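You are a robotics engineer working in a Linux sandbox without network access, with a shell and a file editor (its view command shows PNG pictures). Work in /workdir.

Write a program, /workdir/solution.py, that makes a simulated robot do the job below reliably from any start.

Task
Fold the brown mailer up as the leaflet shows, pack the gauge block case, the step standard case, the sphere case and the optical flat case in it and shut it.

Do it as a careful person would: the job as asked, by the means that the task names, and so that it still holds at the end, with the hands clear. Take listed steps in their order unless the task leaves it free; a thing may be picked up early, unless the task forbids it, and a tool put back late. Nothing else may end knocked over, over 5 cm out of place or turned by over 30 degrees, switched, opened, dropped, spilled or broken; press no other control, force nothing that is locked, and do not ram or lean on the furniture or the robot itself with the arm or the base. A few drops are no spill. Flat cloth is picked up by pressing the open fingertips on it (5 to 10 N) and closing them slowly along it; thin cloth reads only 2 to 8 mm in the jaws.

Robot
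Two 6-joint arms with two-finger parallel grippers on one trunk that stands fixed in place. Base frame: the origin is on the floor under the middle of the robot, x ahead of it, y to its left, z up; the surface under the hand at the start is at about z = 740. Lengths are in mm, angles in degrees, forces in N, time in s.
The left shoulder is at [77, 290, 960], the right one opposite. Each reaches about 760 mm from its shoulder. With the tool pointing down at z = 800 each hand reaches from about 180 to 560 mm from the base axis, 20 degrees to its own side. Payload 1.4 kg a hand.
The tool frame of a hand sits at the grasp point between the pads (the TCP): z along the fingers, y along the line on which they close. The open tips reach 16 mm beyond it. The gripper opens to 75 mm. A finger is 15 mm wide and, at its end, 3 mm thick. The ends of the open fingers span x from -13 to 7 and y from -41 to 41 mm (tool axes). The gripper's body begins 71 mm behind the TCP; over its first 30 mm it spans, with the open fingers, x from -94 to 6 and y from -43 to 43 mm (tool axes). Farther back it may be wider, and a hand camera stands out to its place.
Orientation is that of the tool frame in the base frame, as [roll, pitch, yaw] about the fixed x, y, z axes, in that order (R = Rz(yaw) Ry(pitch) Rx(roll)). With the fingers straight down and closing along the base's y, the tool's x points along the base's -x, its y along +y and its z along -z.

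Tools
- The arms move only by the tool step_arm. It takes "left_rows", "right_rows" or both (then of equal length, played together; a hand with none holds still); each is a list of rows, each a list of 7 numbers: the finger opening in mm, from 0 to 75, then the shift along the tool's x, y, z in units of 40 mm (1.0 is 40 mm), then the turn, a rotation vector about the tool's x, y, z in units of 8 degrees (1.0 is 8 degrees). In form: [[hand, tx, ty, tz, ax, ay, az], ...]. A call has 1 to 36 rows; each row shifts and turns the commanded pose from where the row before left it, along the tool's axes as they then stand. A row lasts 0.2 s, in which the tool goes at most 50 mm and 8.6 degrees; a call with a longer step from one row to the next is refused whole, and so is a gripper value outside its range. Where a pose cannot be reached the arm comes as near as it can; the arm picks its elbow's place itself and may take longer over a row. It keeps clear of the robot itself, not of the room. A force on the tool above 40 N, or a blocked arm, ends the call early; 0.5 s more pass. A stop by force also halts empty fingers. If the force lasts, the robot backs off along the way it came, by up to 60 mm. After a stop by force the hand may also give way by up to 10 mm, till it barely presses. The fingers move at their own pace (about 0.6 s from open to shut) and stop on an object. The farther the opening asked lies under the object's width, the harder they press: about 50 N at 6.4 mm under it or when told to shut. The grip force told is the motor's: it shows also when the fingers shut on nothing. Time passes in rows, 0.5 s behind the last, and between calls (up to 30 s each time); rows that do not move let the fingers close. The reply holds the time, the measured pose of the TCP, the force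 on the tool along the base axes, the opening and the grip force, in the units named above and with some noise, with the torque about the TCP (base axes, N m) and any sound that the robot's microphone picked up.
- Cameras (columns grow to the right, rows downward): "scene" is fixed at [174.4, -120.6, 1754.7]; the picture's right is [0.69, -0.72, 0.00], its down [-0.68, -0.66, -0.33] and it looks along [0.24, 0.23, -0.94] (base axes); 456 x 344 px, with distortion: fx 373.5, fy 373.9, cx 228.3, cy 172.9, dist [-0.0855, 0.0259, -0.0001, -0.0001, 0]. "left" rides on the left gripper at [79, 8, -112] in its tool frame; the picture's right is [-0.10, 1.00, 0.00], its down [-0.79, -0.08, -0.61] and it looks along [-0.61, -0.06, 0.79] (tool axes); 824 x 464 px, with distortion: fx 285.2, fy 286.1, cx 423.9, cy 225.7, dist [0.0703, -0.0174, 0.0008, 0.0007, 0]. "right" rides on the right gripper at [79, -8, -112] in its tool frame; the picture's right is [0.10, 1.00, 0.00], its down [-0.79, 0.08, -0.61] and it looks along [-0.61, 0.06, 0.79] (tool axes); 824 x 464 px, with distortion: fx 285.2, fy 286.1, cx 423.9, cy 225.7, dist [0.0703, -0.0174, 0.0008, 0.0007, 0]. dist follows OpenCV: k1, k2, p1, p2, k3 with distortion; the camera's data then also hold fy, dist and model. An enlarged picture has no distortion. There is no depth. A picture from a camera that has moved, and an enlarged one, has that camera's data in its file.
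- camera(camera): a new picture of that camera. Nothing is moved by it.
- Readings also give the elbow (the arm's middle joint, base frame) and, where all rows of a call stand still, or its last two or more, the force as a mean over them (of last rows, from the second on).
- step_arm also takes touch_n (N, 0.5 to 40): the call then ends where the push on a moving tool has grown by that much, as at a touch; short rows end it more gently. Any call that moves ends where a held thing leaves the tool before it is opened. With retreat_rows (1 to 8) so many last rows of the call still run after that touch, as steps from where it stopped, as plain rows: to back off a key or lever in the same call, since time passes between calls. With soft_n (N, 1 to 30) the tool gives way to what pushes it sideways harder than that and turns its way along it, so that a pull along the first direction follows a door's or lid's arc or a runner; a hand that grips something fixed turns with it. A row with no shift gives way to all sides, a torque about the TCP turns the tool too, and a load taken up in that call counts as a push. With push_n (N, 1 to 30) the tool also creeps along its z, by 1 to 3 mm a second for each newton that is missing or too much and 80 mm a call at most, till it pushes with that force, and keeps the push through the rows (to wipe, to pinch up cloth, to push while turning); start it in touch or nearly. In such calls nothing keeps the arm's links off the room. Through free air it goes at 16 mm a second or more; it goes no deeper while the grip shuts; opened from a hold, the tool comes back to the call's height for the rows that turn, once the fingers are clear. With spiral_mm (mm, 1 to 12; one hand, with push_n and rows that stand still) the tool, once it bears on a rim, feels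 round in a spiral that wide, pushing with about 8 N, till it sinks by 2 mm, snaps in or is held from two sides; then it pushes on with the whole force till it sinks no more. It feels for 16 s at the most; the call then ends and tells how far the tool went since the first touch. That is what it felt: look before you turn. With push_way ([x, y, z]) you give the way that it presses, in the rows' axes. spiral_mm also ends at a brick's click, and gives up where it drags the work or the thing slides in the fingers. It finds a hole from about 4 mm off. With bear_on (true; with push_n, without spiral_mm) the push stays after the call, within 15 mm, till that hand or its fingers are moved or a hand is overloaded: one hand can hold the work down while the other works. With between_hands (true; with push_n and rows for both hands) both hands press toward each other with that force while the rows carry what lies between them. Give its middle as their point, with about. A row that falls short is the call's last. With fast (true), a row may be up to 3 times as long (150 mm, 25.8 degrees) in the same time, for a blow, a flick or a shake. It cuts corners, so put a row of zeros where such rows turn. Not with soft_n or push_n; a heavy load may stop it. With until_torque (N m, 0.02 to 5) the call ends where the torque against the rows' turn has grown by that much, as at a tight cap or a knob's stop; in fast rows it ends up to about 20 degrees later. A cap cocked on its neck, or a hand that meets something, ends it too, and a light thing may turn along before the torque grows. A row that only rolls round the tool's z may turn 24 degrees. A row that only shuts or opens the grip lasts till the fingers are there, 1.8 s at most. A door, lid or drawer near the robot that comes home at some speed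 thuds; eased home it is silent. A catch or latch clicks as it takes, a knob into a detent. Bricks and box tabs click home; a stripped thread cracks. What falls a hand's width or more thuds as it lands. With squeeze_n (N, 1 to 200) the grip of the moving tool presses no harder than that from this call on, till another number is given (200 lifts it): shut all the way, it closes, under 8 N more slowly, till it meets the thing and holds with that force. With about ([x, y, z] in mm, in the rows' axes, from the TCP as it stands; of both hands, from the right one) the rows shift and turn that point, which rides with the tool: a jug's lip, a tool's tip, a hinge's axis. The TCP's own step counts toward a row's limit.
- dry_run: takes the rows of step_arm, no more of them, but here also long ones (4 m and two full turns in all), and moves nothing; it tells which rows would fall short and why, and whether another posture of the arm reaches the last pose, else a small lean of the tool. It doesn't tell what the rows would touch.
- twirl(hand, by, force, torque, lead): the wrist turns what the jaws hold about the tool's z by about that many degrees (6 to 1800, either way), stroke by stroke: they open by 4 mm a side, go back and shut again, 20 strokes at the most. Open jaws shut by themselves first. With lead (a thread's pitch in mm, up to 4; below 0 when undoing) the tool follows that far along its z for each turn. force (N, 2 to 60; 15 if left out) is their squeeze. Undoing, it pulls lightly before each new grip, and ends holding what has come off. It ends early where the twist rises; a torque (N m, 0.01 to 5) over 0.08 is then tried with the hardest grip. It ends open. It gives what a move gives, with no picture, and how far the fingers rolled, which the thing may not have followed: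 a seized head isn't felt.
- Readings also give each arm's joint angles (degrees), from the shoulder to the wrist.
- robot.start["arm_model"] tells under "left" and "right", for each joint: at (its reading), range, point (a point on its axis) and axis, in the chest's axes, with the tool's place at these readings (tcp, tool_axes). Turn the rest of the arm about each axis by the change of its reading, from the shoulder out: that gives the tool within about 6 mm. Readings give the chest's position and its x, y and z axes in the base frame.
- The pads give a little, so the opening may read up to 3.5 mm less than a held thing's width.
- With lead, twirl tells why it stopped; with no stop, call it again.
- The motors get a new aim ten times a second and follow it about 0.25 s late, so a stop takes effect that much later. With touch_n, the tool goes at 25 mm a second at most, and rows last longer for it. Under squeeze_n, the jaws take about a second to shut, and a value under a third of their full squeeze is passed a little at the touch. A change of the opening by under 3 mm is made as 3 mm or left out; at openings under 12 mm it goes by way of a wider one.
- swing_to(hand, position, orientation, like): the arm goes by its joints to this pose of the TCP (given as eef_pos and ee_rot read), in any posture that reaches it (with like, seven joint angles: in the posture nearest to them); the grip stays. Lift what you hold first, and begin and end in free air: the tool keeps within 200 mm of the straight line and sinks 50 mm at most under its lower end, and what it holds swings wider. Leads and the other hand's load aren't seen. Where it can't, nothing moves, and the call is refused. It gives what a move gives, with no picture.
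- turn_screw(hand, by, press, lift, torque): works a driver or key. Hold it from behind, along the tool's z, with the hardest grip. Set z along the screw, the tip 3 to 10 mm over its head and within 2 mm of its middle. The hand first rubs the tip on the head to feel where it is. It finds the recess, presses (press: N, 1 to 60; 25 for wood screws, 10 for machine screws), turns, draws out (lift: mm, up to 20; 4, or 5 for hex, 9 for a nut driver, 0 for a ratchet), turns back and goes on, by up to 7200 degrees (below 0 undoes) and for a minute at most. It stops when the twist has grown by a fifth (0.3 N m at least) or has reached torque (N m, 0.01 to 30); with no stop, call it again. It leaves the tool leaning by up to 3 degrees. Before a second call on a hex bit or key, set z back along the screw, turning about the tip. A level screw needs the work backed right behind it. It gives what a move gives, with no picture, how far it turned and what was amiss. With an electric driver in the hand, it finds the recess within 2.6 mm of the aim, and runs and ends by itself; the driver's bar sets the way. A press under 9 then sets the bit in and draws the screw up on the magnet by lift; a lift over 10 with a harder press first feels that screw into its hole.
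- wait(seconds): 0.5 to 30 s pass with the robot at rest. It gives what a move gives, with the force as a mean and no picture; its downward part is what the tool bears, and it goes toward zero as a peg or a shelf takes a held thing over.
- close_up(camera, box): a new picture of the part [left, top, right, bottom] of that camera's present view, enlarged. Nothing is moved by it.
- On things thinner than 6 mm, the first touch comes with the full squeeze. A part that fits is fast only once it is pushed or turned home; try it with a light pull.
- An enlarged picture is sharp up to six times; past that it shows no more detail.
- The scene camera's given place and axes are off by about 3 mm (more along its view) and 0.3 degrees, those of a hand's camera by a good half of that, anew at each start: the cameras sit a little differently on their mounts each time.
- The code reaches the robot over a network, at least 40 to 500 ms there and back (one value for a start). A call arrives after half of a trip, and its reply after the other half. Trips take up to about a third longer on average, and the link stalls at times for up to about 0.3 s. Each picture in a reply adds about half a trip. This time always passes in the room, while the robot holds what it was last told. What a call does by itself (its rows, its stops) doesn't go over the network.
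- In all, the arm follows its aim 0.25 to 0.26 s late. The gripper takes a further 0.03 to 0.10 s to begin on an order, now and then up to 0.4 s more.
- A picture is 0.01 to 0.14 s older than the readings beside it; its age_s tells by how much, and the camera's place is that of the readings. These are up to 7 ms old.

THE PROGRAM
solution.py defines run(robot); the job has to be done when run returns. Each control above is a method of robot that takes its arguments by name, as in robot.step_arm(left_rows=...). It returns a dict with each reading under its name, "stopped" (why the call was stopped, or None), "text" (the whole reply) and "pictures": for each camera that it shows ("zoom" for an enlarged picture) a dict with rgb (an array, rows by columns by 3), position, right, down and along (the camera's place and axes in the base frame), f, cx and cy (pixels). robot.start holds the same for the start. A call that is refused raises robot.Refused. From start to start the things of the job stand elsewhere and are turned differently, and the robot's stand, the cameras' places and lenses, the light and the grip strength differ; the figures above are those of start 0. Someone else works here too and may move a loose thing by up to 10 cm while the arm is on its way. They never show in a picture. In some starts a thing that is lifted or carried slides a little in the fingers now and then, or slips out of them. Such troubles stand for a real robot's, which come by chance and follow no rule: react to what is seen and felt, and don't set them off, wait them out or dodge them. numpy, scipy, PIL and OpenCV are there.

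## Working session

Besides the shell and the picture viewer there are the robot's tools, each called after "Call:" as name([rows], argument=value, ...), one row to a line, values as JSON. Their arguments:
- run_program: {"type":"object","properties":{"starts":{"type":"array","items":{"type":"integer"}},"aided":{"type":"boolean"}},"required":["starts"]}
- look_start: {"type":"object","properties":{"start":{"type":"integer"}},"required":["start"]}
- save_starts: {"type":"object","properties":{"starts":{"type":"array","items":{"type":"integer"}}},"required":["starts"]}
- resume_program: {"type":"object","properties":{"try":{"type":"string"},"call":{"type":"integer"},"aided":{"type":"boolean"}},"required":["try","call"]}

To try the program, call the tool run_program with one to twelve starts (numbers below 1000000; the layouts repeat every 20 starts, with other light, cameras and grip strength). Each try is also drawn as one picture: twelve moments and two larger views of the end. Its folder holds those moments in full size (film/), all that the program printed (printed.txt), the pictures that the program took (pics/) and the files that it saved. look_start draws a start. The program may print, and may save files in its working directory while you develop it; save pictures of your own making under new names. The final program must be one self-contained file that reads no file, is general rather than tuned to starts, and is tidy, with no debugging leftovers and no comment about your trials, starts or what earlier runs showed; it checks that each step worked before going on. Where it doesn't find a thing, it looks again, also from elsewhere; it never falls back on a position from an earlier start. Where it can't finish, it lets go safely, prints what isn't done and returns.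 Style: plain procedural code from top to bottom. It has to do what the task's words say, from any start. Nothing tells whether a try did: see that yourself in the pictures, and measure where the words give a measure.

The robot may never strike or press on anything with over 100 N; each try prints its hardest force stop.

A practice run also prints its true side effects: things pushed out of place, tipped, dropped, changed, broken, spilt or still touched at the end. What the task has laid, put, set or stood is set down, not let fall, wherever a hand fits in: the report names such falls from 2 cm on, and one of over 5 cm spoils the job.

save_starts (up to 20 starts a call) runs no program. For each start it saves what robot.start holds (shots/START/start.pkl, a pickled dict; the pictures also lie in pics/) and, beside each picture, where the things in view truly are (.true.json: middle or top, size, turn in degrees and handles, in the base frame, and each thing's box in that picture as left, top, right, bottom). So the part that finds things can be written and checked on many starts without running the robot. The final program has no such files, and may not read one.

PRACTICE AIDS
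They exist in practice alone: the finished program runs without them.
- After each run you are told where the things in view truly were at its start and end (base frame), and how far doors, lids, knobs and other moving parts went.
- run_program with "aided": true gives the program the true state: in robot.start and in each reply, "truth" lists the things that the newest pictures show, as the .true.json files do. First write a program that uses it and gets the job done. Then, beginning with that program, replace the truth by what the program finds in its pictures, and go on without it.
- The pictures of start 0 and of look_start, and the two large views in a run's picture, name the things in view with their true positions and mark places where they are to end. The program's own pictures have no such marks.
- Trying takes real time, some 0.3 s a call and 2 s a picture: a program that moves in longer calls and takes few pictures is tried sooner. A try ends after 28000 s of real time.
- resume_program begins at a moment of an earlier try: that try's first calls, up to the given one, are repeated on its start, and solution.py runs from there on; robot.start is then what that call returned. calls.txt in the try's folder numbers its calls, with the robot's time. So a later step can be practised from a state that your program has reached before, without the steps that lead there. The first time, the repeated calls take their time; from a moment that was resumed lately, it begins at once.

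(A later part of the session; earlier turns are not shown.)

Call:
run_program(starts=[7,8,10,11,12,13,15,16,17,19], aided=true)

```text
start 7: the program ran to its end; ended at 1166 s after 570 calls; force stops 0; side effects: cal box is still touched; picture: runs/078_start7/film.png
truly, at the start (base frame, mm): brown mailer middle [309.0, 15.0, 741.0], turned -68.0 degrees; gauge block case middle [275.0, 268.0, 750.0], turned -159.0 degrees; brown mailer inside top [312.0, 16.0, 743.0], turned -68.0 degrees; step standard case middle [410.0, 301.0, 749.0], turned -40.0 degrees; sphere case middle [494.0, -179.0, 752.0], turned 74.0 degrees; optical flat case middle [297.0, -245.0, 749.0], turned 89.0 degrees; brown mailer left back ear middle [343.0, 146.0, 741.0], turned to 0.0 degrees (shut 90.0, open 0.0); brown mailer right front ear middle [274.0, -117.0, 741.0], turned to -0.0 degrees (shut 90.0, open 0.0); brown mailer right outer wall middle [353.0, -94.0, 741.0], turned to -0.0 degrees (shut 90.0, open 0.0); brown mailer right wall top middle [365.0, -124.0, 741.0], turned to 0.0 degrees (shut 90.0, open 0.0); brown mailer left lid wing middle [424.0, 168.0, 741.0], turned to 0.0 degrees (shut 90.0, open 0.0); brown mailer right inner wall middle [377.0, -153.0, 741.0], turned to 0.0 degrees (shut 90.0, open 0.0); brown mailer left outer wall middle [264.0, 124.0, 741.0], turned to -0.0 degrees (shut 90.0, open 0.0); brown mailer left wall top middle [252.0, 153.0, 741.0], turned to 0.0 degrees (shut 90.0, open 0.0); brown mailer back wall middle [386.0, 46.0, 741.0], turned to -0.0 degrees (shut 90.0, open 0.0); brown mailer left inner wall middle [240.0, 183.0, 741.0], turned to 0.0 degrees (shut 90.0, open 0.0)
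truly, at the end (base frame, mm): brown mailer middle [407.0, -10.0, 741.0], turned -90.0 degrees; gauge block case middle [534.0, 233.0, 750.0], turned -89.0 degrees; brown mailer inside top [411.0, -10.0, 743.0], turned -90.0 degrees; step standard case middle [535.0, 316.0, 749.0], turned -90.0 degrees; sphere case middle [555.0, -221.0, 752.0], turned 89.0 degrees; optical flat case middle [534.0, -306.0, 749.0], turned -90.0 degrees; brown mailer right inner wall middle [407.0, -91.0, 772.0], turned to 98.6 degrees (shut 90.0, open 0.0); brown mailer right front ear middle [376.0, -95.0, 770.0], turned to 89.5 degrees (shut 90.0, open 0.0); brown mailer right outer wall middle [407.0, -98.0, 771.0], turned to 89.6 degrees (shut 90.0, open 0.0); brown mailer front wall middle [353.0, -10.0, 770.0], turned to 88.3 degrees (shut 90.0, open 0.0); brown mailer right wall top middle [407.0, -95.0, 800.0], turned to 80.6 degrees (shut 90.0, open 0.0); brown mailer right back ear middle [438.0, -95.0, 770.0], turned to 89.5 degrees (shut 90.0, open 0.0); brown mailer back wall middle [462.0, -10.0, 771.0], turned to 88.3 degrees (shut 90.0, open 0.0); brown mailer left inner wall middle [408.0, 72.0, 772.0], turned to 100.7 degrees (shut 90.0, open 0.0); brown mailer lid middle [464.0, -10.0, 852.0], turned to 0.6 degrees (shut 90.0, open 0.0); brown mailer left outer wall middle [408.0, 79.0, 771.0], turned to 89.6 degrees (shut 90.0, open 0.0)
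truly, parts that move: brown mailer left back ear turns from 90 (shut) to 0 (open) degrees: 0 at the start, -10.7 to 149.2 on the way, 89.5 at the end; brown mailer right front ear turns from 90 (shut) to 0 (open) degrees: -0 at the start, -7.1 to 151.9 on the way, 89.5 at the end; brown mailer right outer wall turns from 90 (shut) to 0 (open) degrees: -0 at the start, -0.3 to 91.1 on the way, 89.6 at the end; brown mailer right wall top turns from 90 (shut) to 0 (open) degrees: 0 at the start, -0.3 to 108.5 on the way, 80.6 at the end; brown mailer left lid wing turns from 90 (shut) to 0 (open) degrees: 0 at the start, 0 to 0.1 on the way, 0.1 at the end; brown mailer right inner wall turns from 90 (shut) to 0 (open) degrees: 0 at the start, -6 to 110.9 on the way, 98.6 at the end; brown mailer left outer wall turns from 90 (shut) to 0 (open) degrees: -0 at the start, -0 to 90.4 on the way, 89.6 at the end; brown mailer left wall top turns from 90 (shut) to 0 (open) degrees: 0 at the start, -0.2 to 102.5 on the way, 78.3 at the end
CRASH 570 ne 242, in move
    return play(commands, **options)
  File "solution.py", line 1918, in play
    r=_play(commands,**k); CMDS.append((job.robot.count,{h:(a.command,a.adrift) for h,a in job.arms.items()})); return r
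  File "solution.py", line 257, in play
    job.reply = job.robot.step_arm(**rows, **options)
                ~~~~~~~~~~~~~~~~~~^^^^^^^^^^^^^^^^^^^
  File "solution.py", line 1960, in g
    s.count+=1; r=f(**k)
                  ~^^^^^
    return self._answer()
           ~~~~~~~~~~~~^^
Refused: 75.98955704303906 is not a number from 0 to 75
 0@0 1@44 2@186 3@233 4@283 5@357 6@405 7@499

start 8: the program ran to its end; ended at 1643 s after 851 calls; force stops 0; side effects: none; picture: runs/078_start8/film.png
truly, at the start (base frame, mm): brown mailer middle [328.0, 13.0, 741.0], turned -88.0 degrees; gauge block case middle [273.0, 300.0, 750.0], turned -75.0 degrees; brown mailer inside top [332.0, 13.0, 743.0], turned -88.0 degrees; step standard case middle [441.0, 192.0, 749.0], turned 39.0 degrees; sphere case middle [314.0, -247.0, 752.0], turned -170.0 degrees; optical flat case middle [588.0, -173.0, 749.0], turned -3.0 degrees; brown mailer right outer wall middle [332.0, -105.0, 741.0], turned to -0.0 degrees (shut 90.0, open 0.0); brown mailer left outer wall middle [325.0, 130.0, 741.0], turned to -0.0 degrees (shut 90.0, open 0.0); brown mailer right wall top middle [332.0, -137.0, 741.0], turned to 0.0 degrees (shut 90.0, open 0.0); brown mailer left wall top middle [324.0, 162.0, 741.0], turned to 0.0 degrees (shut 90.0, open 0.0); brown mailer right inner wall middle [333.0, -169.0, 741.0], turned to 0.0 degrees (shut 90.0, open 0.0); brown mailer left front ear middle [244.0, 119.0, 741.0], turned to -0.0 degrees (shut 90.0, open 0.0); brown mailer right front ear middle [250.0, -98.0, 741.0], turned to -0.0 degrees (shut 90.0, open 0.0); brown mailer left inner wall middle [323.0, 194.0, 741.0], turned to 0.0 degrees (shut 90.0,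 open 0.0); brown mailer right back ear middle [413.0, -94.0, 741.0], turned to 0.0 degrees (shut 90.0, open 0.0); brown mailer left back ear middle [407.0, 123.0, 741.0], turned to 0.0 degrees (shut 90.0, open 0.0)
truly, at the end (base frame, mm): brown mailer right wall top middle [408.0, -104.0, 800.0], turned to 89.8 degrees (shut 90.0, open 0.0); brown mailer left wall top middle [407.0, 67.0, 800.0], turned to 89.6 degrees (shut 90.0, open 0.0); brown mailer left outer wall middle [407.0, 70.0, 771.0], turned to 89.5 degrees (shut 90.0, open 0.0); brown mailer right outer wall middle [408.0, -107.0, 771.0], turned to 89.6 degrees (shut 90.0, open 0.0); brown mailer left lid wing middle [408.0, 58.0, 776.0], turned to 90.9 degrees (shut 90.0, open 0.0); brown mailer right lid wing middle [409.0, -95.0, 776.0], turned to 91.9 degrees (shut 90.0, open 0.0); brown mailer right inner wall middle [408.0, -100.0, 771.0], turned to 90.6 degrees (shut 90.0, open 0.0); brown mailer left inner wall middle [407.0, 63.0, 771.0], turned to 90.0 degrees (shut 90.0, open 0.0); brown mailer lid middle [408.0, -18.0, 797.0], turned to 91.3 degrees (shut 90.0, open 0.0); brown mailer front wall middle [353.0, -19.0, 770.0], turned to 89.3 degrees (shut 90.0, open 0.0); brown mailer tuck flap middle [356.0, -19.0, 769.0], turned to 88.2 degrees (shut 90.0, open 0.0); brown mailer back wall middle [461.0, -18.0, 771.0], turned to 91.1 degrees (shut 90.0, open 0.0); red stop ring middle [395.0, -470.0, 750.0], turned -90.0 degrees; probe hood middle [485.0, -470.0, 772.0], turned -90.0 degrees; leaflet middle [746.0, 10.0, 873.0], turned -90.0 degrees
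truly, parts that move: brown mailer right outer wall turns from 90 (shut) to 0 (open) degrees: -0 at the start, -0 to 91.4 on the way, 89.6 at the end; brown mailer left outer wall turns from 90 (shut) to 0 (open) degrees: -0 at the start, -0.1 to 90.4 on the way, 89.5 at the end; brown mailer right wall top turns from 90 (shut) to 0 (open) degrees: 0 at the start, -0.2 to 103 on the way, 89.8 at the end; brown mailer left wall top turns from 90 (shut) to 0 (open) degrees: 0 at the start, -0.2 to 103 on the way, 89.6 at the end; brown mailer right inner wall turns from 90 (shut) to 0 (open) degrees: 0 at the start, -7.4 to 109 on the way, 90.6 at the end; brown mailer left front ear turns from 90 (shut) to 0 (open) degrees: -0 at the start, -9.5 to 148.2 on the way, 89.5 at the end; brown mailer right front ear turns from 90 (shut) to 0 (open) degrees: -0 at the start, -7.1 to 153.4 on the way, 89.5 at the end; brown mailer left inner wall turns from 90 (shut) to 0 (open) degrees: 0 at the start, -3.9 to 105.9 on the way, 90 at the end
 STOPPED 513 stopped in row 2 (right hand): the held thing left the tool; the commanded pose is now the measured one
 STOPPED 572 stopped in row 3 (left hand): the held thing left the tool; the commanded pose is now the measured one
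DONE 0@0 1@48 2@171 3@257 4@302 5@375 6@433 7@530 8@589 9@615 10@641 11@667 12@693 13@754 14@807

start 10: the program ran to its end; ended at 1396 s after 774 calls; force stops 0; side effects: none; picture: runs/078_start10/film.png
truly, at the start (base frame, mm): brown mailer middle [424.0, 30.0, 741.0], turned -80.0 degrees; gauge block case middle [631.0, 236.0, 750.0], turned -62.0 degrees; brown mailer inside top [427.0, 31.0, 743.0], turned -80.0 degrees; step standard case middle [306.0, 332.0, 749.0], turned 140.0 degrees; sphere case middle [413.0, -259.0, 752.0], turned -95.0 degrees; optical flat case middle [300.0, -187.0, 749.0], turned -97.0 degrees; brown mailer left wall top middle [397.0, 178.0, 741.0], turned to 0.0 degrees (shut 90.0, open 0.0); brown mailer left outer wall middle [403.0, 146.0, 741.0], turned to -0.0 degrees (shut 90.0, open 0.0); brown mailer left front ear middle [324.0, 123.0, 741.0], turned to -0.0 degrees (shut 90.0, open 0.0); brown mailer left inner wall middle [392.0, 209.0, 741.0], turned to 0.0 degrees (shut 90.0, open 0.0); brown mailer right front ear middle [362.0, -91.0, 741.0], turned to -0.0 degrees (shut 90.0, open 0.0); brown mailer right inner wall middle [455.0, -149.0, 741.0], turned to 0.0 degrees (shut 90.0, open 0.0); brown mailer right wall top middle [450.0, -117.0, 741.0], turned to 0.0 degrees (shut 90.0, open 0.0); brown mailer right outer wall middle [444.0, -85.0, 741.0], turned to -0.0 degrees (shut 90.0, open 0.0); brown mailer left back ear middle [485.0, 152.0, 741.0], turned to 0.0 degrees (shut 90.0, open 0.0); brown mailer front wall middle [342.0, 16.0, 741.0], turned to 0.0 degrees (shut 90.0, open 0.0)
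truly, at the end (base frame, mm): brown mailer right wall top middle [406.0, -101.0, 800.0], turned to 81.2 degrees (shut 90.0, open 0.0); brown mailer left wall top middle [409.0, 69.0, 800.0], turned to 84.1 degrees (shut 90.0, open 0.0); brown mailer right outer wall middle [406.0, -105.0, 771.0], turned to 89.6 degrees (shut 90.0, open 0.0); brown mailer left outer wall middle [409.0, 72.0, 771.0], turned to 89.5 degrees (shut 90.0, open 0.0); brown mailer right lid wing middle [407.0, -93.0, 776.0], turned to 90.1 degrees (shut 90.0, open 0.0); brown mailer right inner wall middle [406.0, -98.0, 772.0], turned to 98.0 degrees (shut 90.0, open 0.0); brown mailer left lid wing middle [409.0, 60.0, 776.0], turned to 90.9 degrees (shut 90.0, open 0.0); brown mailer left inner wall middle [409.0, 65.0, 772.0], turned to 95.1 degrees (shut 90.0, open 0.0); brown mailer lid middle [408.0, -16.0, 797.0], turned to 91.2 degrees (shut 90.0, open 0.0); blue lens middle [365.0, -420.0, 750.0], turned -90.0 degrees; brown mailer front wall middle [353.0, -15.0, 770.0], turned to 89.2 degrees (shut 90.0, open 0.0); brown mailer tuck flap middle [356.0, -15.0, 770.0], turned to 88.4 degrees (shut 90.0, open 0.0); red stop ring middle [445.0, -420.0, 750.0], turned -90.0 degrees; brown mailer back wall middle [461.0, -17.0, 771.0], turned to 91.2 degrees (shut 90.0, open 0.0); probe hood middle [535.0, -420.0, 772.0], turned -90.0 degrees
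truly, parts that move: brown mailer left wall top turns from 90 (shut) to 0 (open) degrees: 0 at the start, -0.2 to 103.5 on the way, 84.1 at the end; brown mailer left outer wall turns from 90 (shut) to 0 (open) degrees: -0 at the start, -0 to 90.4 on the way, 89.5 at the end; brown mailer left front ear turns from 90 (shut) to 0 (open) degrees: -0 at the start, -9.8 to 152.5 on the way, 89.5 at the end; brown mailer left inner wall turns from 90 (shut) to 0 (open) degrees: 0 at the start, -8.4 to 107.6 on the way, 95.1 at the end; brown mailer right front ear turns from 90 (shut) to 0 (open) degrees: -0 at the start, -6.9 to 149.7 on the way, 89.5 at the end; brown mailer right inner wall turns from 90 (shut) to 0 (open) degrees: 0 at the start, -9.7 to 111.6 on the way, 98 at the end; brown mailer right wall top turns from 90 (shut) to 0 (open) degrees: 0 at the start, -0.3 to 96.9 on the way, 81.2 at the end; brown mailer right outer wall turns from 90 (shut) to 0 (open) degrees: -0 at the start, -0.1 to 90.5 on the way, 89.6 at the end
 STOPPED 450 stopped in row 3 (right hand): the held thing left the tool; the commanded pose is now the measured one
DONE 0@0 1@50 2@173 3@246 4@290 5@365 6@415 7@495 8@548 9@572 10@596 11@620 12@646 13@701 14@727

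start 11: the program ran to its end; ended at 1457 s after 769 calls; force stops 1, the hardest at 40 N; side effects: none; picture: runs/078_start11/film.png
truly, at the start (base frame, mm): brown mailer middle [325.0, 10.0, 741.0], turned -111.0 degrees; gauge block case middle [376.0, 284.0, 750.0], turned 68.0 degrees; brown mailer inside top [329.0, 9.0, 743.0], turned -111.0 degrees; step standard case middle [340.0, 383.0, 749.0], turned -162.0 degrees; sphere case middle [507.0, -243.0, 752.0], turned 152.0 degrees; optical flat case middle [337.0, -289.0, 749.0], turned -121.0 degrees; brown mailer left wall top middle [378.0, 151.0, 741.0], turned to 0.0 degrees (shut 90.0, open 0.0); brown mailer left outer wall middle [367.0, 120.0, 741.0], turned to -0.0 degrees (shut 90.0, open 0.0); brown mailer left inner wall middle [390.0, 180.0, 741.0], turned to 0.0 degrees (shut 90.0, open 0.0); brown mailer left front ear middle [288.0, 141.0, 741.0], turned to -0.0 degrees (shut 90.0, open 0.0); brown mailer left back ear middle [440.0, 83.0, 741.0], turned to 0.0 degrees (shut 90.0, open 0.0); brown mailer right outer wall middle [284.0, -99.0, 741.0], turned to -0.0 degrees (shut 90.0, open 0.0); brown mailer right wall top middle [272.0, -130.0, 741.0], turned to 0.0 degrees (shut 90.0, open 0.0); brown mailer right front ear middle [211.0, -62.0, 741.0], turned to -0.0 degrees (shut 90.0, open 0.0); brown mailer right inner wall middle [261.0, -159.0, 741.0], turned to 0.0 degrees (shut 90.0, open 0.0); brown mailer front wall middle [248.0, 40.0, 741.0], turned to 0.0 degrees (shut 90.0, open 0.0)
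truly, at the end (base frame, mm): brown mailer right wall top middle [413.0, -80.0, 800.0], turned to 81.7 degrees (shut 90.0, open 0.0); brown mailer left wall top middle [421.0, 90.0, 800.0], turned to 88.8 degrees (shut 90.0, open 0.0); brown mailer right outer wall middle [413.0, -84.0, 771.0], turned to 89.6 degrees (shut 90.0, open 0.0); brown mailer left outer wall middle [422.0, 93.0, 771.0], turned to 89.5 degrees (shut 90.0, open 0.0); brown mailer right lid wing middle [414.0, -72.0, 776.0], turned to 89.2 degrees (shut 90.0, open 0.0); brown mailer left lid wing middle [422.0, 82.0, 776.0], turned to 88.7 degrees (shut 90.0, open 0.0); brown mailer right inner wall middle [413.0, -77.0, 772.0], turned to 97.5 degrees (shut 90.0, open 0.0); brown mailer left inner wall middle [421.0, 86.0, 771.0], turned to 90.8 degrees (shut 90.0, open 0.0); brown mailer lid middle [417.0, 5.0, 797.0], turned to 91.2 degrees (shut 90.0, open 0.0); brown mailer front wall middle [363.0, 8.0, 770.0], turned to 89.2 degrees (shut 90.0, open 0.0); brown mailer tuck flap middle [366.0, 7.0, 770.0], turned to 88.4 degrees (shut 90.0, open 0.0); brown mailer back wall middle [470.0, 2.0, 771.0], turned to 91.2 degrees (shut 90.0, open 0.0); probe hood middle [485.0, -470.0, 772.0], turned -90.0 degrees; red stop ring middle [395.0, -470.0, 750.0], turned -90.0 degrees; leaflet middle [743.0, 5.0, 873.0], turned -90.0 degrees
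truly, parts that move: brown mailer left wall top turns from 90 (shut) to 0 (open) degrees: 0 at the start, -0.4 to 104 on the way, 88.8 at the end; brown mailer left outer wall turns from 90 (shut) to 0 (open) degrees: -0 at the start, -0 to 90.4 on the way, 89.5 at the end; brown mailer left inner wall turns from 90 (shut) to 0 (open) degrees: 0 at the start, -6.3 to 110.5 on the way, 90.8 at the end; brown mailer left front ear turns from 90 (shut) to 0 (open) degrees: -0 at the start, -9.2 to 146.9 on the way, 89.5 at the end; brown mailer left back ear turns from 90 (shut) to 0 (open) degrees: 0 at the start, -11.1 to 147.2 on the way, 89.5 at the end; brown mailer right outer wall turns from 90 (shut) to 0 (open) degrees: -0 at the start, -0.1 to 92.1 on the way, 89.6 at the end; brown mailer right wall top turns from 90 (shut) to 0 (open) degrees: 0 at the start, -0.2 to 100.2 on the way, 81.7 at the end; brown mailer right front ear turns from 90 (shut) to 0 (open) degrees: -0 at the start, -6.6 to 151.3 on the way, 89.5 at the end
 STOPPED 413 stopped in row 1 (right hand): the held thing left the tool; the commanded pose is now the measured one
 STOPPED 416 stopped in row 1 (left hand): the force on the tool passed its limit at 40 N (the readings are from after the 
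 STOPPED 435 stopped in row 1 (right hand): the held thing left the tool; the commanded pose is now the measured one
 STOPPED 457 stopped in row 2 (right hand): the held thing left the tool; the commanded pose is now the measured one
DONE 0@0 1@42 2@144 3@216 4@258 5@321 6@381 7@480 8@536 9@559 10@583 11@608 12@635 13@687 14@715

start 12: the program ran to its end; ended at 306 s after 201 calls; force stops 0; side effects: none; picture: runs/078_start12/film.png
truly, at the start (base frame, mm): brown mailer middle [326.0, -17.0, 741.0], turned -67.0 degrees; gauge block case middle [500.0, 249.0, 750.0], turned 48.0 degrees; brown mailer inside top [330.0, -15.0, 743.0], turned -67.0 degrees; step standard case middle [277.0, 364.0, 749.0], turned 145.0 degrees; sphere case middle [554.0, -237.0, 752.0], turned -16.0 degrees; optical flat case middle [434.0, -262.0, 749.0], turned 52.0 degrees; brown mailer left wall top middle [268.0, 121.0, 741.0], turned to 0.0 degrees (shut 90.0, open 0.0); brown mailer left outer wall middle [281.0, 92.0, 741.0], turned to -0.0 degrees (shut 90.0, open 0.0); brown mailer left back ear middle [360.0, 115.0, 741.0], turned to 0.0 degrees (shut 90.0, open 0.0); brown mailer left inner wall middle [256.0, 151.0, 741.0], turned to 0.0 degrees (shut 90.0, open 0.0); brown mailer left front ear middle [209.0, 52.0, 741.0], turned to -0.0 degrees (shut 90.0, open 0.0); brown mailer left lid wing middle [441.0, 137.0, 741.0], turned to 0.0 degrees (shut 90.0, open 0.0); brown mailer back wall middle [403.0, 15.0, 741.0], turned to -0.0 degrees (shut 90.0, open 0.0); brown mailer front wall middle [250.0, -49.0, 741.0], turned to 0.0 degrees (shut 90.0, open 0.0); brown mailer right front ear middle [293.0, -149.0, 741.0], turned to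 -0.0 degrees (shut 90.0, open 0.0); brown mailer lid middle [478.0, 47.0, 741.0], turned to -0.0 degrees (shut 90.0, open 0.0)
truly, at the end (base frame, mm): brown mailer middle [336.0, -28.0, 742.0], turned -86.0 degrees; gauge block case middle [500.0, 249.0, 750.0], turned 48.0 degrees; brown mailer inside top [340.0, -27.0, 743.0], turned -86.0 degrees; step standard case middle [277.0, 364.0, 749.0], turned 145.0 degrees; sphere case middle [554.0, -237.0, 752.0], turned -16.0 degrees; optical flat case middle [529.0, -308.0, 749.0], turned 90.0 degrees; brown mailer right inner wall middle [348.0, -209.0, 742.0], turned to 0.2 degrees (shut 90.0, open 0.0); brown mailer right wall top middle [346.0, -177.0, 742.0], turned to -0.2 degrees (shut 90.0, open 0.0); brown mailer right outer wall middle [344.0, -145.0, 742.0], turned to 0.0 degrees (shut 90.0, open 0.0); blue lens middle [315.0, -470.0, 750.0], turned -90.0 degrees; brown mailer right front ear middle [262.0, -141.0, 742.0], turned to 0.0 degrees (shut 90.0, open 0.0); red stop ring middle [395.0, -470.0, 750.0], turned -90.0 degrees; brown mailer right back ear middle [425.0, -131.0, 742.0], turned to 0.0 degrees (shut 90.0, open 0.0); probe hood middle [485.0, -470.0, 772.0], turned -90.0 degrees; brown mailer left inner wall middle [325.0, 154.0, 742.0], turned to 0.2 degrees (shut 90.0, open 0.0); scratched gold lens middle [295.0, -550.0, 750.0], turned -90.0 degrees
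truly, parts that move: brown mailer left wall top turns from 90 (shut) to 0 (open) degrees: 0 at the start, -0.2 to 0 on the way, -0.2 at the end; brown mailer left outer wall turns from 90 (shut) to 0 (open) degrees: -0 at the start, -0 to -0 on the way, 0 at the end; brown mailer left back ear turns from 90 (shut) to 0 (open) degrees: 0 at the start, 0 to 0 on the way, 0 at the end; brown mailer left inner wall turns from 90 (shut) to 0 (open) degrees: 0 at the start, 0 to 0.3 on the way, 0.2 at the end; brown mailer left front ear turns from 90 (shut) to 0 (open) degrees: -0 at the start, -0 to -0 on the way, 0 at the end; brown mailer left lid wing turns from 90 (shut) to 0 (open) degrees: 0 at the start, 0 to 0 on the way, 0 at the end; brown mailer back wall turns from 90 (shut) to 0 (open) degrees: -0 at the start, -0 to -0 on the way, -0 at the end; brown mailer front wall turns from 90 (shut) to 0 (open) degrees: 0 at the start, 0 to 0 on the way, 0 at the end
FAILED 201 the step standard case was not found 0@0 1@48 2@140

start 13: the program ran to its end; ended at 1459 s after 835 calls; force stops 0; side effects: none; picture: runs/078_start13/film.png
truly, at the start (base frame, mm): brown mailer middle [435.0, 138.0, 741.0], turned -97.0 degrees; gauge block case middle [660.0, 283.0, 750.0], turned 143.0 degrees; brown mailer inside top [439.0, 137.0, 743.0], turned -97.0 degrees; step standard case middle [594.0, 370.0, 749.0], turned 40.0 degrees; sphere case middle [527.0, -215.0, 752.0], turned 65.0 degrees; optical flat case middle [548.0, -144.0, 749.0], turned -16.0 degrees; scratched gold lens middle [395.0, -450.0, 750.0], turned -90.0 degrees; blue lens middle [415.0, -370.0, 750.0], turned -90.0 degrees; red stop ring middle [495.0,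 -370.0, 750.0], turned -90.0 degrees; brown mailer left front ear middle [367.0, 256.0, 741.0], turned to -0.0 degrees (shut 90.0, open 0.0); brown mailer front wall middle [353.0, 148.0, 741.0], turned to 0.0 degrees (shut 90.0, open 0.0); brown mailer left outer wall middle [449.0, 254.0, 741.0], turned to -0.0 degrees (shut 90.0, open 0.0); probe hood middle [585.0, -370.0, 772.0], turned -90.0 degrees; brown mailer left wall top middle [453.0, 286.0, 741.0], turned to 0.0 degrees (shut 90.0, open 0.0); brown mailer left inner wall middle [457.0, 318.0, 741.0], turned to 0.0 degrees (shut 90.0, open 0.0); brown mailer right front ear middle [340.0, 40.0, 741.0], turned to -0.0 degrees (shut 90.0, open 0.0)
truly, at the end (base frame, mm): brown mailer left wall top middle [417.0, 64.0, 800.0], turned to 85.7 degrees (shut 90.0, open 0.0); brown mailer right wall top middle [416.0, -107.0, 799.0], turned to 90.5 degrees (shut 90.0, open 0.0); brown mailer left outer wall middle [417.0, 67.0, 771.0], turned to 89.6 degrees (shut 90.0, open 0.0); brown mailer right outer wall middle [416.0, -110.0, 771.0], turned to 89.6 degrees (shut 90.0, open 0.0); brown mailer left lid wing middle [417.0, 54.0, 776.0], turned to 94.4 degrees (shut 90.0, open 0.0); brown mailer left inner wall middle [417.0, 60.0, 772.0], turned to 93.9 degrees (shut 90.0, open 0.0); brown mailer right lid wing middle [417.0, -97.0, 776.0], turned to 93.3 degrees (shut 90.0, open 0.0); brown mailer right inner wall middle [416.0, -103.0, 771.0], turned to 89.8 degrees (shut 90.0, open 0.0); blue lens middle [415.0, -370.0, 750.0], turned -90.0 degrees; brown mailer lid middle [417.0, -22.0, 797.0], turned to 91.2 degrees (shut 90.0, open 0.0); red stop ring middle [495.0, -370.0, 750.0], turned -90.0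 degrees; brown mailer front wall middle [362.0, -21.0, 770.0], turned to 89.2 degrees (shut 90.0, open 0.0); brown mailer tuck flap middle [365.0, -21.0, 769.0], turned to 88.3 degrees (shut 90.0, open 0.0); brown mailer back wall middle [470.0, -22.0, 771.0], turned to 91.2 degrees (shut 90.0, open 0.0); scratched gold lens middle [395.0, -450.0, 750.0], turned -90.0 degrees; probe hood middle [585.0, -370.0, 772.0], turned -90.0 degrees
truly, parts that move: brown mailer left front ear turns from 90 (shut) to 0 (open) degrees: -0 at the start, -8.9 to 150.7 on the way, 89.5 at the end; brown mailer front wall turns from 90 (shut) to 0 (open) degrees: 0 at the start, 0 to 138.1 on the way, 89.2 at the end; brown mailer left outer wall turns from 90 (shut) to 0 (open) degrees: -0 at the start, -0.1 to 90.4 on the way, 89.6 at the end; brown mailer left wall top turns from 90 (shut) to 0 (open) degrees: 0 at the start, -0.3 to 103.7 on the way, 85.7 at the end; brown mailer left inner wall turns from 90 (shut) to 0 (open) degrees: 0 at the start, -8.4 to 109.6 on the way, 93.9 at the end; brown mailer right front ear turns from 90 (shut) to 0 (open) degrees: -0 at the start, -6.7 to 152.4 on the way, 89.5 at the end; brown mailer left back ear turns from 90 (shut) to 0 (open) degrees: 0 at the start, -11.2 to 155.8 on the way, 89.5 at the end; brown mailer back wall turns from 90 (shut) to 0 (open) degrees: -0 at the start, -0 to 139.6 on the way, 91.2 at the end
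 STOPPED 524 stopped in row 15 (left hand): the held thing left the tool; the commanded pose is now the measured one
DONE 0@0 1@46 2@164 3@214 4@256 5@330 6@388 7@459 8@514 9@561 10@608 11@632 12@680 13@741 14@795

start 15: the program ran to its end; ended at 1406 s after 695 calls; force stops 0; side effects: none; picture: runs/078_start15/film.png
truly, at the start (base frame, mm): brown mailer middle [411.0, 53.0, 741.0], turned -100.0 degrees; gauge block case middle [491.0, 397.0, 750.0], turned 151.0 degrees; brown mailer inside top [415.0, 52.0, 743.0], turned -100.0 degrees; step standard case middle [605.0, 333.0, 749.0], turned -104.0 degrees; sphere case middle [564.0, -347.0, 752.0], turned 48.0 degrees; optical flat case middle [535.0, -230.0, 749.0], turned 142.0 degrees; brown mailer right front ear middle [311.0, -40.0, 741.0], turned to -0.0 degrees (shut 90.0, open 0.0); brown mailer right wall top middle [384.0, -95.0, 741.0], turned to 0.0 degrees (shut 90.0, open 0.0); brown mailer right inner wall middle [379.0, -126.0, 741.0], turned to 0.0 degrees (shut 90.0, open 0.0); brown mailer right outer wall middle [390.0, -63.0, 741.0], turned to -0.0 degrees (shut 90.0, open 0.0); brown mailer front wall middle [329.0, 67.0, 741.0], turned to 0.0 degrees (shut 90.0, open 0.0); brown mailer right back ear middle [472.0, -69.0, 741.0], turned to 0.0 degrees (shut 90.0, open 0.0); brown mailer left front ear middle [350.0, 174.0, 741.0], turned to -0.0 degrees (shut 90.0, open 0.0); brown mailer back wall middle [493.0, 38.0, 741.0], turned to -0.0 degrees (shut 90.0, open 0.0); brown mailer left outer wall middle [432.0, 168.0, 741.0], turned to -0.0 degrees (shut 90.0, open 0.0); brown mailer right lid wing middle [556.0, -73.0, 741.0], turned to 0.0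 degrees (shut 90.0, open 0.0)
truly, at the end (base frame, mm): brown mailer right wall top middle [426.0, -98.0, 800.0], turned to 83.1 degrees (shut 90.0, open 0.0); brown mailer left wall top middle [426.0, 72.0, 800.0], turned to 82.6 degrees (shut 90.0, open 0.0); brown mailer right outer wall middle [426.0, -101.0, 771.0], turned to 89.6 degrees (shut 90.0, open 0.0); brown mailer right inner wall middle [426.0, -95.0, 772.0], turned to 97.2 degrees (shut 90.0, open 0.0); brown mailer right lid wing middle [426.0, -89.0, 776.0], turned to 92.7 degrees (shut 90.0, open 0.0); brown mailer left outer wall middle [426.0, 76.0, 771.0], turned to 89.6 degrees (shut 90.0, open 0.0); brown mailer left lid wing middle [427.0, 65.0, 776.0], turned to 89.0 degrees (shut 90.0, open 0.0); brown mailer left inner wall middle [426.0, 69.0, 772.0], turned to 96.7 degrees (shut 90.0, open 0.0); brown mailer lid middle [426.0, -13.0, 797.0], turned to 91.2 degrees (shut 90.0, open 0.0); brown mailer front wall middle [372.0, -13.0, 770.0], turned to 89.2 degrees (shut 90.0, open 0.0); brown mailer tuck flap middle [375.0, -13.0, 770.0], turned to 88.4 degrees (shut 90.0, open 0.0); blue lens middle [415.0, -420.0, 750.0], turned -90.0 degrees; brown mailer back wall middle [479.0, -13.0, 771.0], turned to 91.2 degrees (shut 90.0, open 0.0); red stop ring middle [495.0, -420.0, 750.0], turned -90.0 degrees; probe hood middle [585.0, -420.0, 772.0], turned -90.0 degrees; scratched gold lens middle [395.0, -500.0, 750.0], turned -90.0 degrees
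truly, parts that move: brown mailer right front ear turns from 90 (shut) to 0 (open) degrees: -0 at the start, -7.3 to 149.1 on the way, 89.5 at the end; brown mailer right wall top turns from 90 (shut) to 0 (open) degrees: 0 at the start, -0.4 to 103.9 on the way, 83.1 at the end; brown mailer right inner wall turns from 90 (shut) to 0 (open) degrees: 0 at the start, -2.3 to 111.5 on the way, 97.2 at the end; brown mailer right outer wall turns from 90 (shut) to 0 (open) degrees: -0 at the start, -0 to 91 on the way, 89.6 at the end; brown mailer front wall turns from 90 (shut) to 0 (open) degrees: 0 at the start, 0 to 138.3 on the way, 89.2 at the end; brown mailer right back ear turns from 90 (shut) to 0 (open) degrees: 0 at the start, -1.1 to 149.9 on the way, 89.5 at the end; brown mailer left front ear turns from 90 (shut) to 0 (open) degrees: -0 at the start, -10.1 to 149.5 on the way, 89.5 at the end; brown mailer back wall turns from 90 (shut) to 0 (open) degrees: -0 at the start, -0 to 139.6 on the way, 91.2 at the end
 STOPPED 396 stopped in row 2 (right hand): the held thing left the tool; the commanded pose is now the measured one
DONE 0@0 1@52 2@138 3@168 4@209 5@292 6@342 7@415 8@465 9@491 10@517 11@544 12@571 13@629 14@656

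start 16: the program ran to its end; ended at 1510 s after 838 calls; force stops 0; side effects: none; picture: runs/078_start16/film.png
truly, at the start (base frame, mm): brown mailer middle [432.0, 112.0, 741.0], turned -112.0 degrees; gauge block case middle [475.0, 403.0, 750.0], turned 82.0 degrees; brown mailer inside top [436.0, 110.0, 743.0], turned -112.0 degrees; step standard case middle [320.0, 354.0, 749.0], turned 74.0 degrees; sphere case middle [535.0, -164.0, 752.0], turned 118.0 degrees; optical flat case middle [372.0, -219.0, 749.0], turned -36.0 degrees; brown mailer left front ear middle [397.0, 243.0, 741.0], turned to -0.0 degrees (shut 90.0, open 0.0); brown mailer front wall middle [355.0, 143.0, 741.0], turned to 0.0 degrees (shut 90.0, open 0.0); brown mailer left outer wall middle [476.0, 221.0, 741.0], turned to -0.0 degrees (shut 90.0, open 0.0); brown mailer left wall top middle [488.0, 251.0, 741.0], turned to 0.0 degrees (shut 90.0, open 0.0); brown mailer right inner wall middle [364.0, -57.0, 741.0], turned to 0.0 degrees (shut 90.0, open 0.0); brown mailer right front ear middle [316.0, 42.0, 741.0], turned to -0.0 degrees (shut 90.0, open 0.0); brown mailer left inner wall middle [500.0, 280.0, 741.0], turned to 0.0 degrees (shut 90.0, open 0.0); brown mailer right wall top middle [376.0, -27.0, 741.0], turned to 0.0 degrees (shut 90.0, open 0.0); brown mailer right outer wall middle [388.0, 3.0, 741.0], turned to -0.0 degrees (shut 90.0, open 0.0); brown mailer left back ear middle [548.0, 182.0, 741.0], turned to 0.0 degrees (shut 90.0, open 0.0)
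truly, at the end (base frame, mm): brown mailer right wall top middle [404.0, -91.0, 800.0], turned to 80.9 degrees (shut 90.0, open 0.0); brown mailer left wall top middle [406.0, 79.0, 800.0], turned to 82.9 degrees (shut 90.0, open 0.0); brown mailer right outer wall middle [404.0, -95.0, 771.0], turned to 89.6 degrees (shut 90.0, open 0.0); brown mailer left outer wall middle [406.0, 82.0, 771.0], turned to 89.6 degrees (shut 90.0, open 0.0); brown mailer left lid wing middle [407.0, 71.0, 776.0], turned to 89.0 degrees (shut 90.0, open 0.0); brown mailer right lid wing middle [405.0, -83.0, 776.0], turned to 89.5 degrees (shut 90.0, open 0.0); brown mailer right inner wall middle [404.0, -87.0, 772.0], turned to 98.3 degrees (shut 90.0, open 0.0); brown mailer left inner wall middle [406.0, 75.0, 772.0], turned to 96.4 degrees (shut 90.0, open 0.0); brown mailer lid middle [406.0, -6.0, 797.0], turned to 91.3 degrees (shut 90.0, open 0.0); brown mailer front wall middle [351.0, -5.0, 770.0], turned to 89.2 degrees (shut 90.0, open 0.0); brown mailer tuck flap middle [354.0, -5.0, 769.0], turned to 88.3 degrees (shut 90.0, open 0.0); blue lens middle [365.0, -420.0, 750.0], turned -90.0 degrees; brown mailer back wall middle [459.0, -7.0, 771.0], turned to 91.2 degrees (shut 90.0, open 0.0); red stop ring middle [445.0, -420.0, 750.0], turned -90.0 degrees; probe hood middle [535.0, -420.0, 772.0], turned -90.0 degrees
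truly, parts that move: brown mailer left front ear turns from 90 (shut) to 0 (open) degrees: -0 at the start, -9.5 to 148.4 on the way, 89.5 at the end; brown mailer front wall turns from 90 (shut) to 0 (open) degrees: 0 at the start, 0 to 138.6 on the way, 89.2 at the end; brown mailer left outer wall turns from 90 (shut) to 0 (open) degrees: -0 at the start, -0 to 90.4 on the way, 89.6 at the end; brown mailer left wall top turns from 90 (shut) to 0 (open) degrees: 0 at the start, -0.2 to 105.5 on the way, 82.9 at the end; brown mailer right inner wall turns from 90 (shut) to 0 (open) degrees: 0 at the start, -5.5 to 111.8 on the way, 98.3 at the end; brown mailer right front ear turns from 90 (shut) to 0 (open) degrees: -0 at the start, -7.8 to 148.8 on the way, 89.5 at the end; brown mailer left inner wall turns from 90 (shut) to 0 (open) degrees: 0 at the start, -1.3 to 106 on the way, 96.4 at the end; brown mailer right wall top turns from 90 (shut) to 0 (open) degrees: 0 at the start, -0.2 to 100.4 on the way, 80.9 at the end
 STOPPED 518 stopped in row 3 (right hand): the held thing left the tool; the commanded pose is now the measured one
DONE 0@0 1@52 2@203 3@257 4@298 5@378 6@436 7@536 8@589 9@612 10@633 11@658 12@685 13@736 14@803

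start 17: the program ran to its end; ended at 1423 s after 753 calls; force stops 0; side effects: none; picture: runs/078_start17/film.png
truly, at the start (base frame, mm): brown mailer middle [342.0, 90.0, 741.0], turned -83.0 degrees; gauge block case middle [590.0, 280.0, 750.0], turned -38.0 degrees; brown mailer inside top [346.0, 90.0, 743.0], turned -83.0 degrees; step standard case middle [491.0, 400.0, 749.0], turned -18.0 degrees; sphere case middle [268.0, -329.0, 752.0], turned -117.0 degrees; optical flat case middle [379.0, -175.0, 749.0], turned 3.0 degrees; brown mailer right wall top middle [362.0, -59.0, 741.0], turned to 0.0 degrees (shut 90.0, open 0.0); brown mailer left back ear middle [409.0, 208.0, 741.0], turned to 0.0 degrees (shut 90.0, open 0.0); brown mailer right inner wall middle [366.0, -90.0, 741.0], turned to 0.0 degrees (shut 90.0, open 0.0); brown mailer right outer wall middle [358.0, -27.0, 741.0], turned to -0.0 degrees (shut 90.0, open 0.0); brown mailer left wall top middle [323.0, 238.0, 741.0], turned to 0.0 degrees (shut 90.0, open 0.0); brown mailer right front ear middle [276.0, -29.0, 741.0], turned to -0.0 degrees (shut 90.0, open 0.0); brown mailer left outer wall middle [327.0, 206.0, 741.0], turned to -0.0 degrees (shut 90.0, open 0.0); brown mailer left inner wall middle [319.0, 270.0, 741.0], turned to 0.0 degrees (shut 90.0, open 0.0); brown mailer left lid wing middle [493.0, 209.0, 741.0], turned to 0.0 degrees (shut 90.0, open 0.0); brown mailer right back ear middle [437.0, -7.0, 741.0], turned to 0.0 degrees (shut 90.0, open 0.0)
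truly, at the end (base frame, mm): brown mailer left wall top middle [414.0, 71.0, 800.0], turned to 87.6 degrees (shut 90.0, open 0.0); brown mailer right wall top middle [413.0, -99.0, 799.0], turned to 90.9 degrees (shut 90.0, open 0.0); brown mailer left outer wall middle [414.0, 75.0, 771.0], turned to 89.5 degrees (shut 90.0, open 0.0); brown mailer right outer wall middle [413.0, -103.0, 771.0], turned to 89.5 degrees (shut 90.0, open 0.0); brown mailer left lid wing middle [415.0, 62.0, 776.0], turned to 94.0 degrees (shut 90.0, open 0.0); brown mailer left inner wall middle [414.0, 67.0, 771.0], turned to 91.7 degrees (shut 90.0, open 0.0); brown mailer right lid wing middle [414.0, -89.0, 776.0], turned to 95.5 degrees (shut 90.0, open 0.0); brown mailer right inner wall middle [413.0, -95.0, 771.0], turned to 88.4 degrees (shut 90.0, open 0.0); brown mailer lid middle [414.0, -14.0, 797.0], turned to 91.5 degrees (shut 90.0, open 0.0); probe hood middle [485.0, -420.0, 772.0], turned -90.0 degrees; red stop ring middle [395.0, -420.0, 750.0], turned -90.0 degrees; brown mailer front wall middle [359.0, -13.0, 770.0], turned to 89.4 degrees (shut 90.0, open 0.0); brown mailer tuck flap middle [362.0, -13.0, 769.0], turned to 88.0 degrees (shut 90.0, open 0.0); blue lens middle [315.0, -420.0, 750.0], turned -90.0 degrees; brown mailer back wall middle [467.0, -15.0, 771.0], turned to 91.0 degrees (shut 90.0, open 0.0); leaflet middle [748.0, 87.0, 873.0], turned -90.0 degrees
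truly, parts that move: brown mailer right wall top turns from 90 (shut) to 0 (open) degrees: 0 at the start, -0.4 to 103.3 on the way, 90.9 at the end; brown mailer left back ear turns from 90 (shut) to 0 (open) degrees: 0 at the start, -10.5 to 145.4 on the way, 89.5 at the end; brown mailer right inner wall turns from 90 (shut) to 0 (open) degrees: 0 at the start, -5.1 to 112.1 on the way, 88.4 at the end; brown mailer right outer wall turns from 90 (shut) to 0 (open) degrees: -0 at the start, -0.1 to 91 on the way, 89.5 at the end; brown mailer left wall top turns from 90 (shut) to 0 (open) degrees: 0 at the start, -0.4 to 104.2 on the way, 87.6 at the end; brown mailer right front ear turns from 90 (shut) to 0 (open) degrees: -0 at the start, -7.2 to 153.2 on the way, 89.5 at the end; brown mailer left outer wall turns from 90 (shut) to 0 (open) degrees: -0 at the start, -0.1 to 90.4 on the way, 89.5 at the end; brown mailer left inner wall turns from 90 (shut) to 0 (open) degrees: 0 at the start, -8.2 to 106.5 on the way, 91.7 at the end
DONE 0@0 1@50 2@152 3@204 4@244 5@311 6@371 7@444 8@500 9@526 10@552 11@580 12@606 13@667 14@706

start 19: the program ran to its end; ended at 163 s after 108 calls; force stops 0; side effects: none; picture: runs/078_start19/film.png
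truly, at the start (base frame, mm): brown mailer middle [413.0, -35.0, 741.0], turned -73.0 degrees; gauge block case middle [338.0, 291.0, 750.0], turned -151.0 degrees; brown mailer inside top [417.0, -33.0, 743.0], turned -73.0 degrees; step standard case middle [512.0, 287.0, 749.0], turned 95.0 degrees; sphere case middle [336.0, -367.0, 752.0], turned 172.0 degrees; optical flat case middle [591.0, -293.0, 749.0], turned -133.0 degrees; brown mailer right front ear middle [366.0, -162.0, 741.0], turned to -0.0 degrees (shut 90.0, open 0.0); brown mailer left inner wall middle [361.0, 139.0, 741.0], turned to 0.0 degrees (shut 90.0, open 0.0); brown mailer left wall top middle [371.0, 109.0, 741.0], turned to 0.0 degrees (shut 90.0, open 0.0); brown mailer left front ear middle [304.0, 46.0, 741.0], turned to -0.0 degrees (shut 90.0, open 0.0); brown mailer left outer wall middle [380.0, 78.0, 741.0], turned to -0.0 degrees (shut 90.0, open 0.0); brown mailer right wall top middle [456.0, -178.0, 741.0], turned to 0.0 degrees (shut 90.0, open 0.0); brown mailer right outer wall middle [447.0, -147.0, 741.0], turned to -0.0 degrees (shut 90.0, open 0.0); brown mailer right inner wall middle [465.0, -209.0, 741.0], turned to 0.0 degrees (shut 90.0, open 0.0); brown mailer front wall middle [334.0, -58.0, 741.0], turned to 0.0 degrees (shut 90.0, open 0.0); brown mailer left back ear middle [461.0, 93.0, 741.0], turned to 0.0 degrees (shut 90.0, open 0.0)
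truly, at the end (base frame, mm): brown mailer middle [413.0, -35.0, 741.0], turned -73.0 degrees; gauge block case middle [338.0, 291.0, 750.0], turned -151.0 degrees; brown mailer inside top [417.0, -33.0, 743.0], turned -73.0 degrees; step standard case middle [512.0, 287.0, 749.0], turned 95.0 degrees; sphere case middle [336.0, -367.0, 752.0], turned 172.0 degrees; optical flat case middle [591.0, -293.0, 749.0], turned -133.0 degrees; brown mailer right front ear middle [366.0, -162.0, 741.0], turned to -0.0 degrees (shut 90.0, open 0.0); brown mailer left inner wall middle [361.0, 139.0, 741.0], turned to 0.0 degrees (shut 90.0, open 0.0); blue lens middle [365.0, -470.0, 750.0], turned -90.0 degrees; brown mailer left wall top middle [371.0, 109.0, 741.0], turned to 0.0 degrees (shut 90.0, open 0.0); brown mailer right inner wall middle [465.0, -209.0, 741.0], turned to 0.0 degrees (shut 90.0, open 0.0); brown mailer right wall top middle [456.0, -178.0, 741.0], turned to 0.0 degrees (shut 90.0, open 0.0); brown mailer right outer wall middle [447.0, -147.0, 741.0], turned to -0.0 degrees (shut 90.0, open 0.0); red stop ring middle [445.0, -470.0, 750.0], turned -90.0 degrees; brown mailer left outer wall middle [380.0, 78.0, 741.0], turned to -0.0 degrees (shut 90.0, open 0.0); brown mailer left front ear middle [304.0, 46.0, 741.0], turned to -0.0 degrees (shut 90.0, open 0.0)
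truly, parts that move: brown mailer right front ear turns from 90 (shut) to 0 (open) degrees: -0 at the start, -0 to -0 on the way, -0 at the end; brown mailer left inner wall turns from 90 (shut) to 0 (open) degrees: 0 at the start, 0 to 0 on the way, 0 at the end; brown mailer left wall top turns from 90 (shut) to 0 (open) degrees: 0 at the start, 0 to 0 on the way, 0 at the end; brown mailer left front ear turns from 90 (shut) to 0 (open) degrees: -0 at the start, -0 to -0 on the way, -0 at the end; brown mailer left outer wall turns from 90 (shut) to 0 (open) degrees: -0 at the start, -0 to -0 on the way, -0 at the end; brown mailer right wall top turns from 90 (shut) to 0 (open) degrees: 0 at the start, 0 to 0 on the way, 0 at the end; brown mailer right outer wall turns from 90 (shut) to 0 (open) degrees: -0 at the start, -0 to -0 on the way, -0 at the end; brown mailer right inner wall turns from 90 (shut) to 0 (open) degrees: 0 at the start, 0 to 0 on the way, 0 at the end
FAILED 108 the flat mailer was not found 0@0
```

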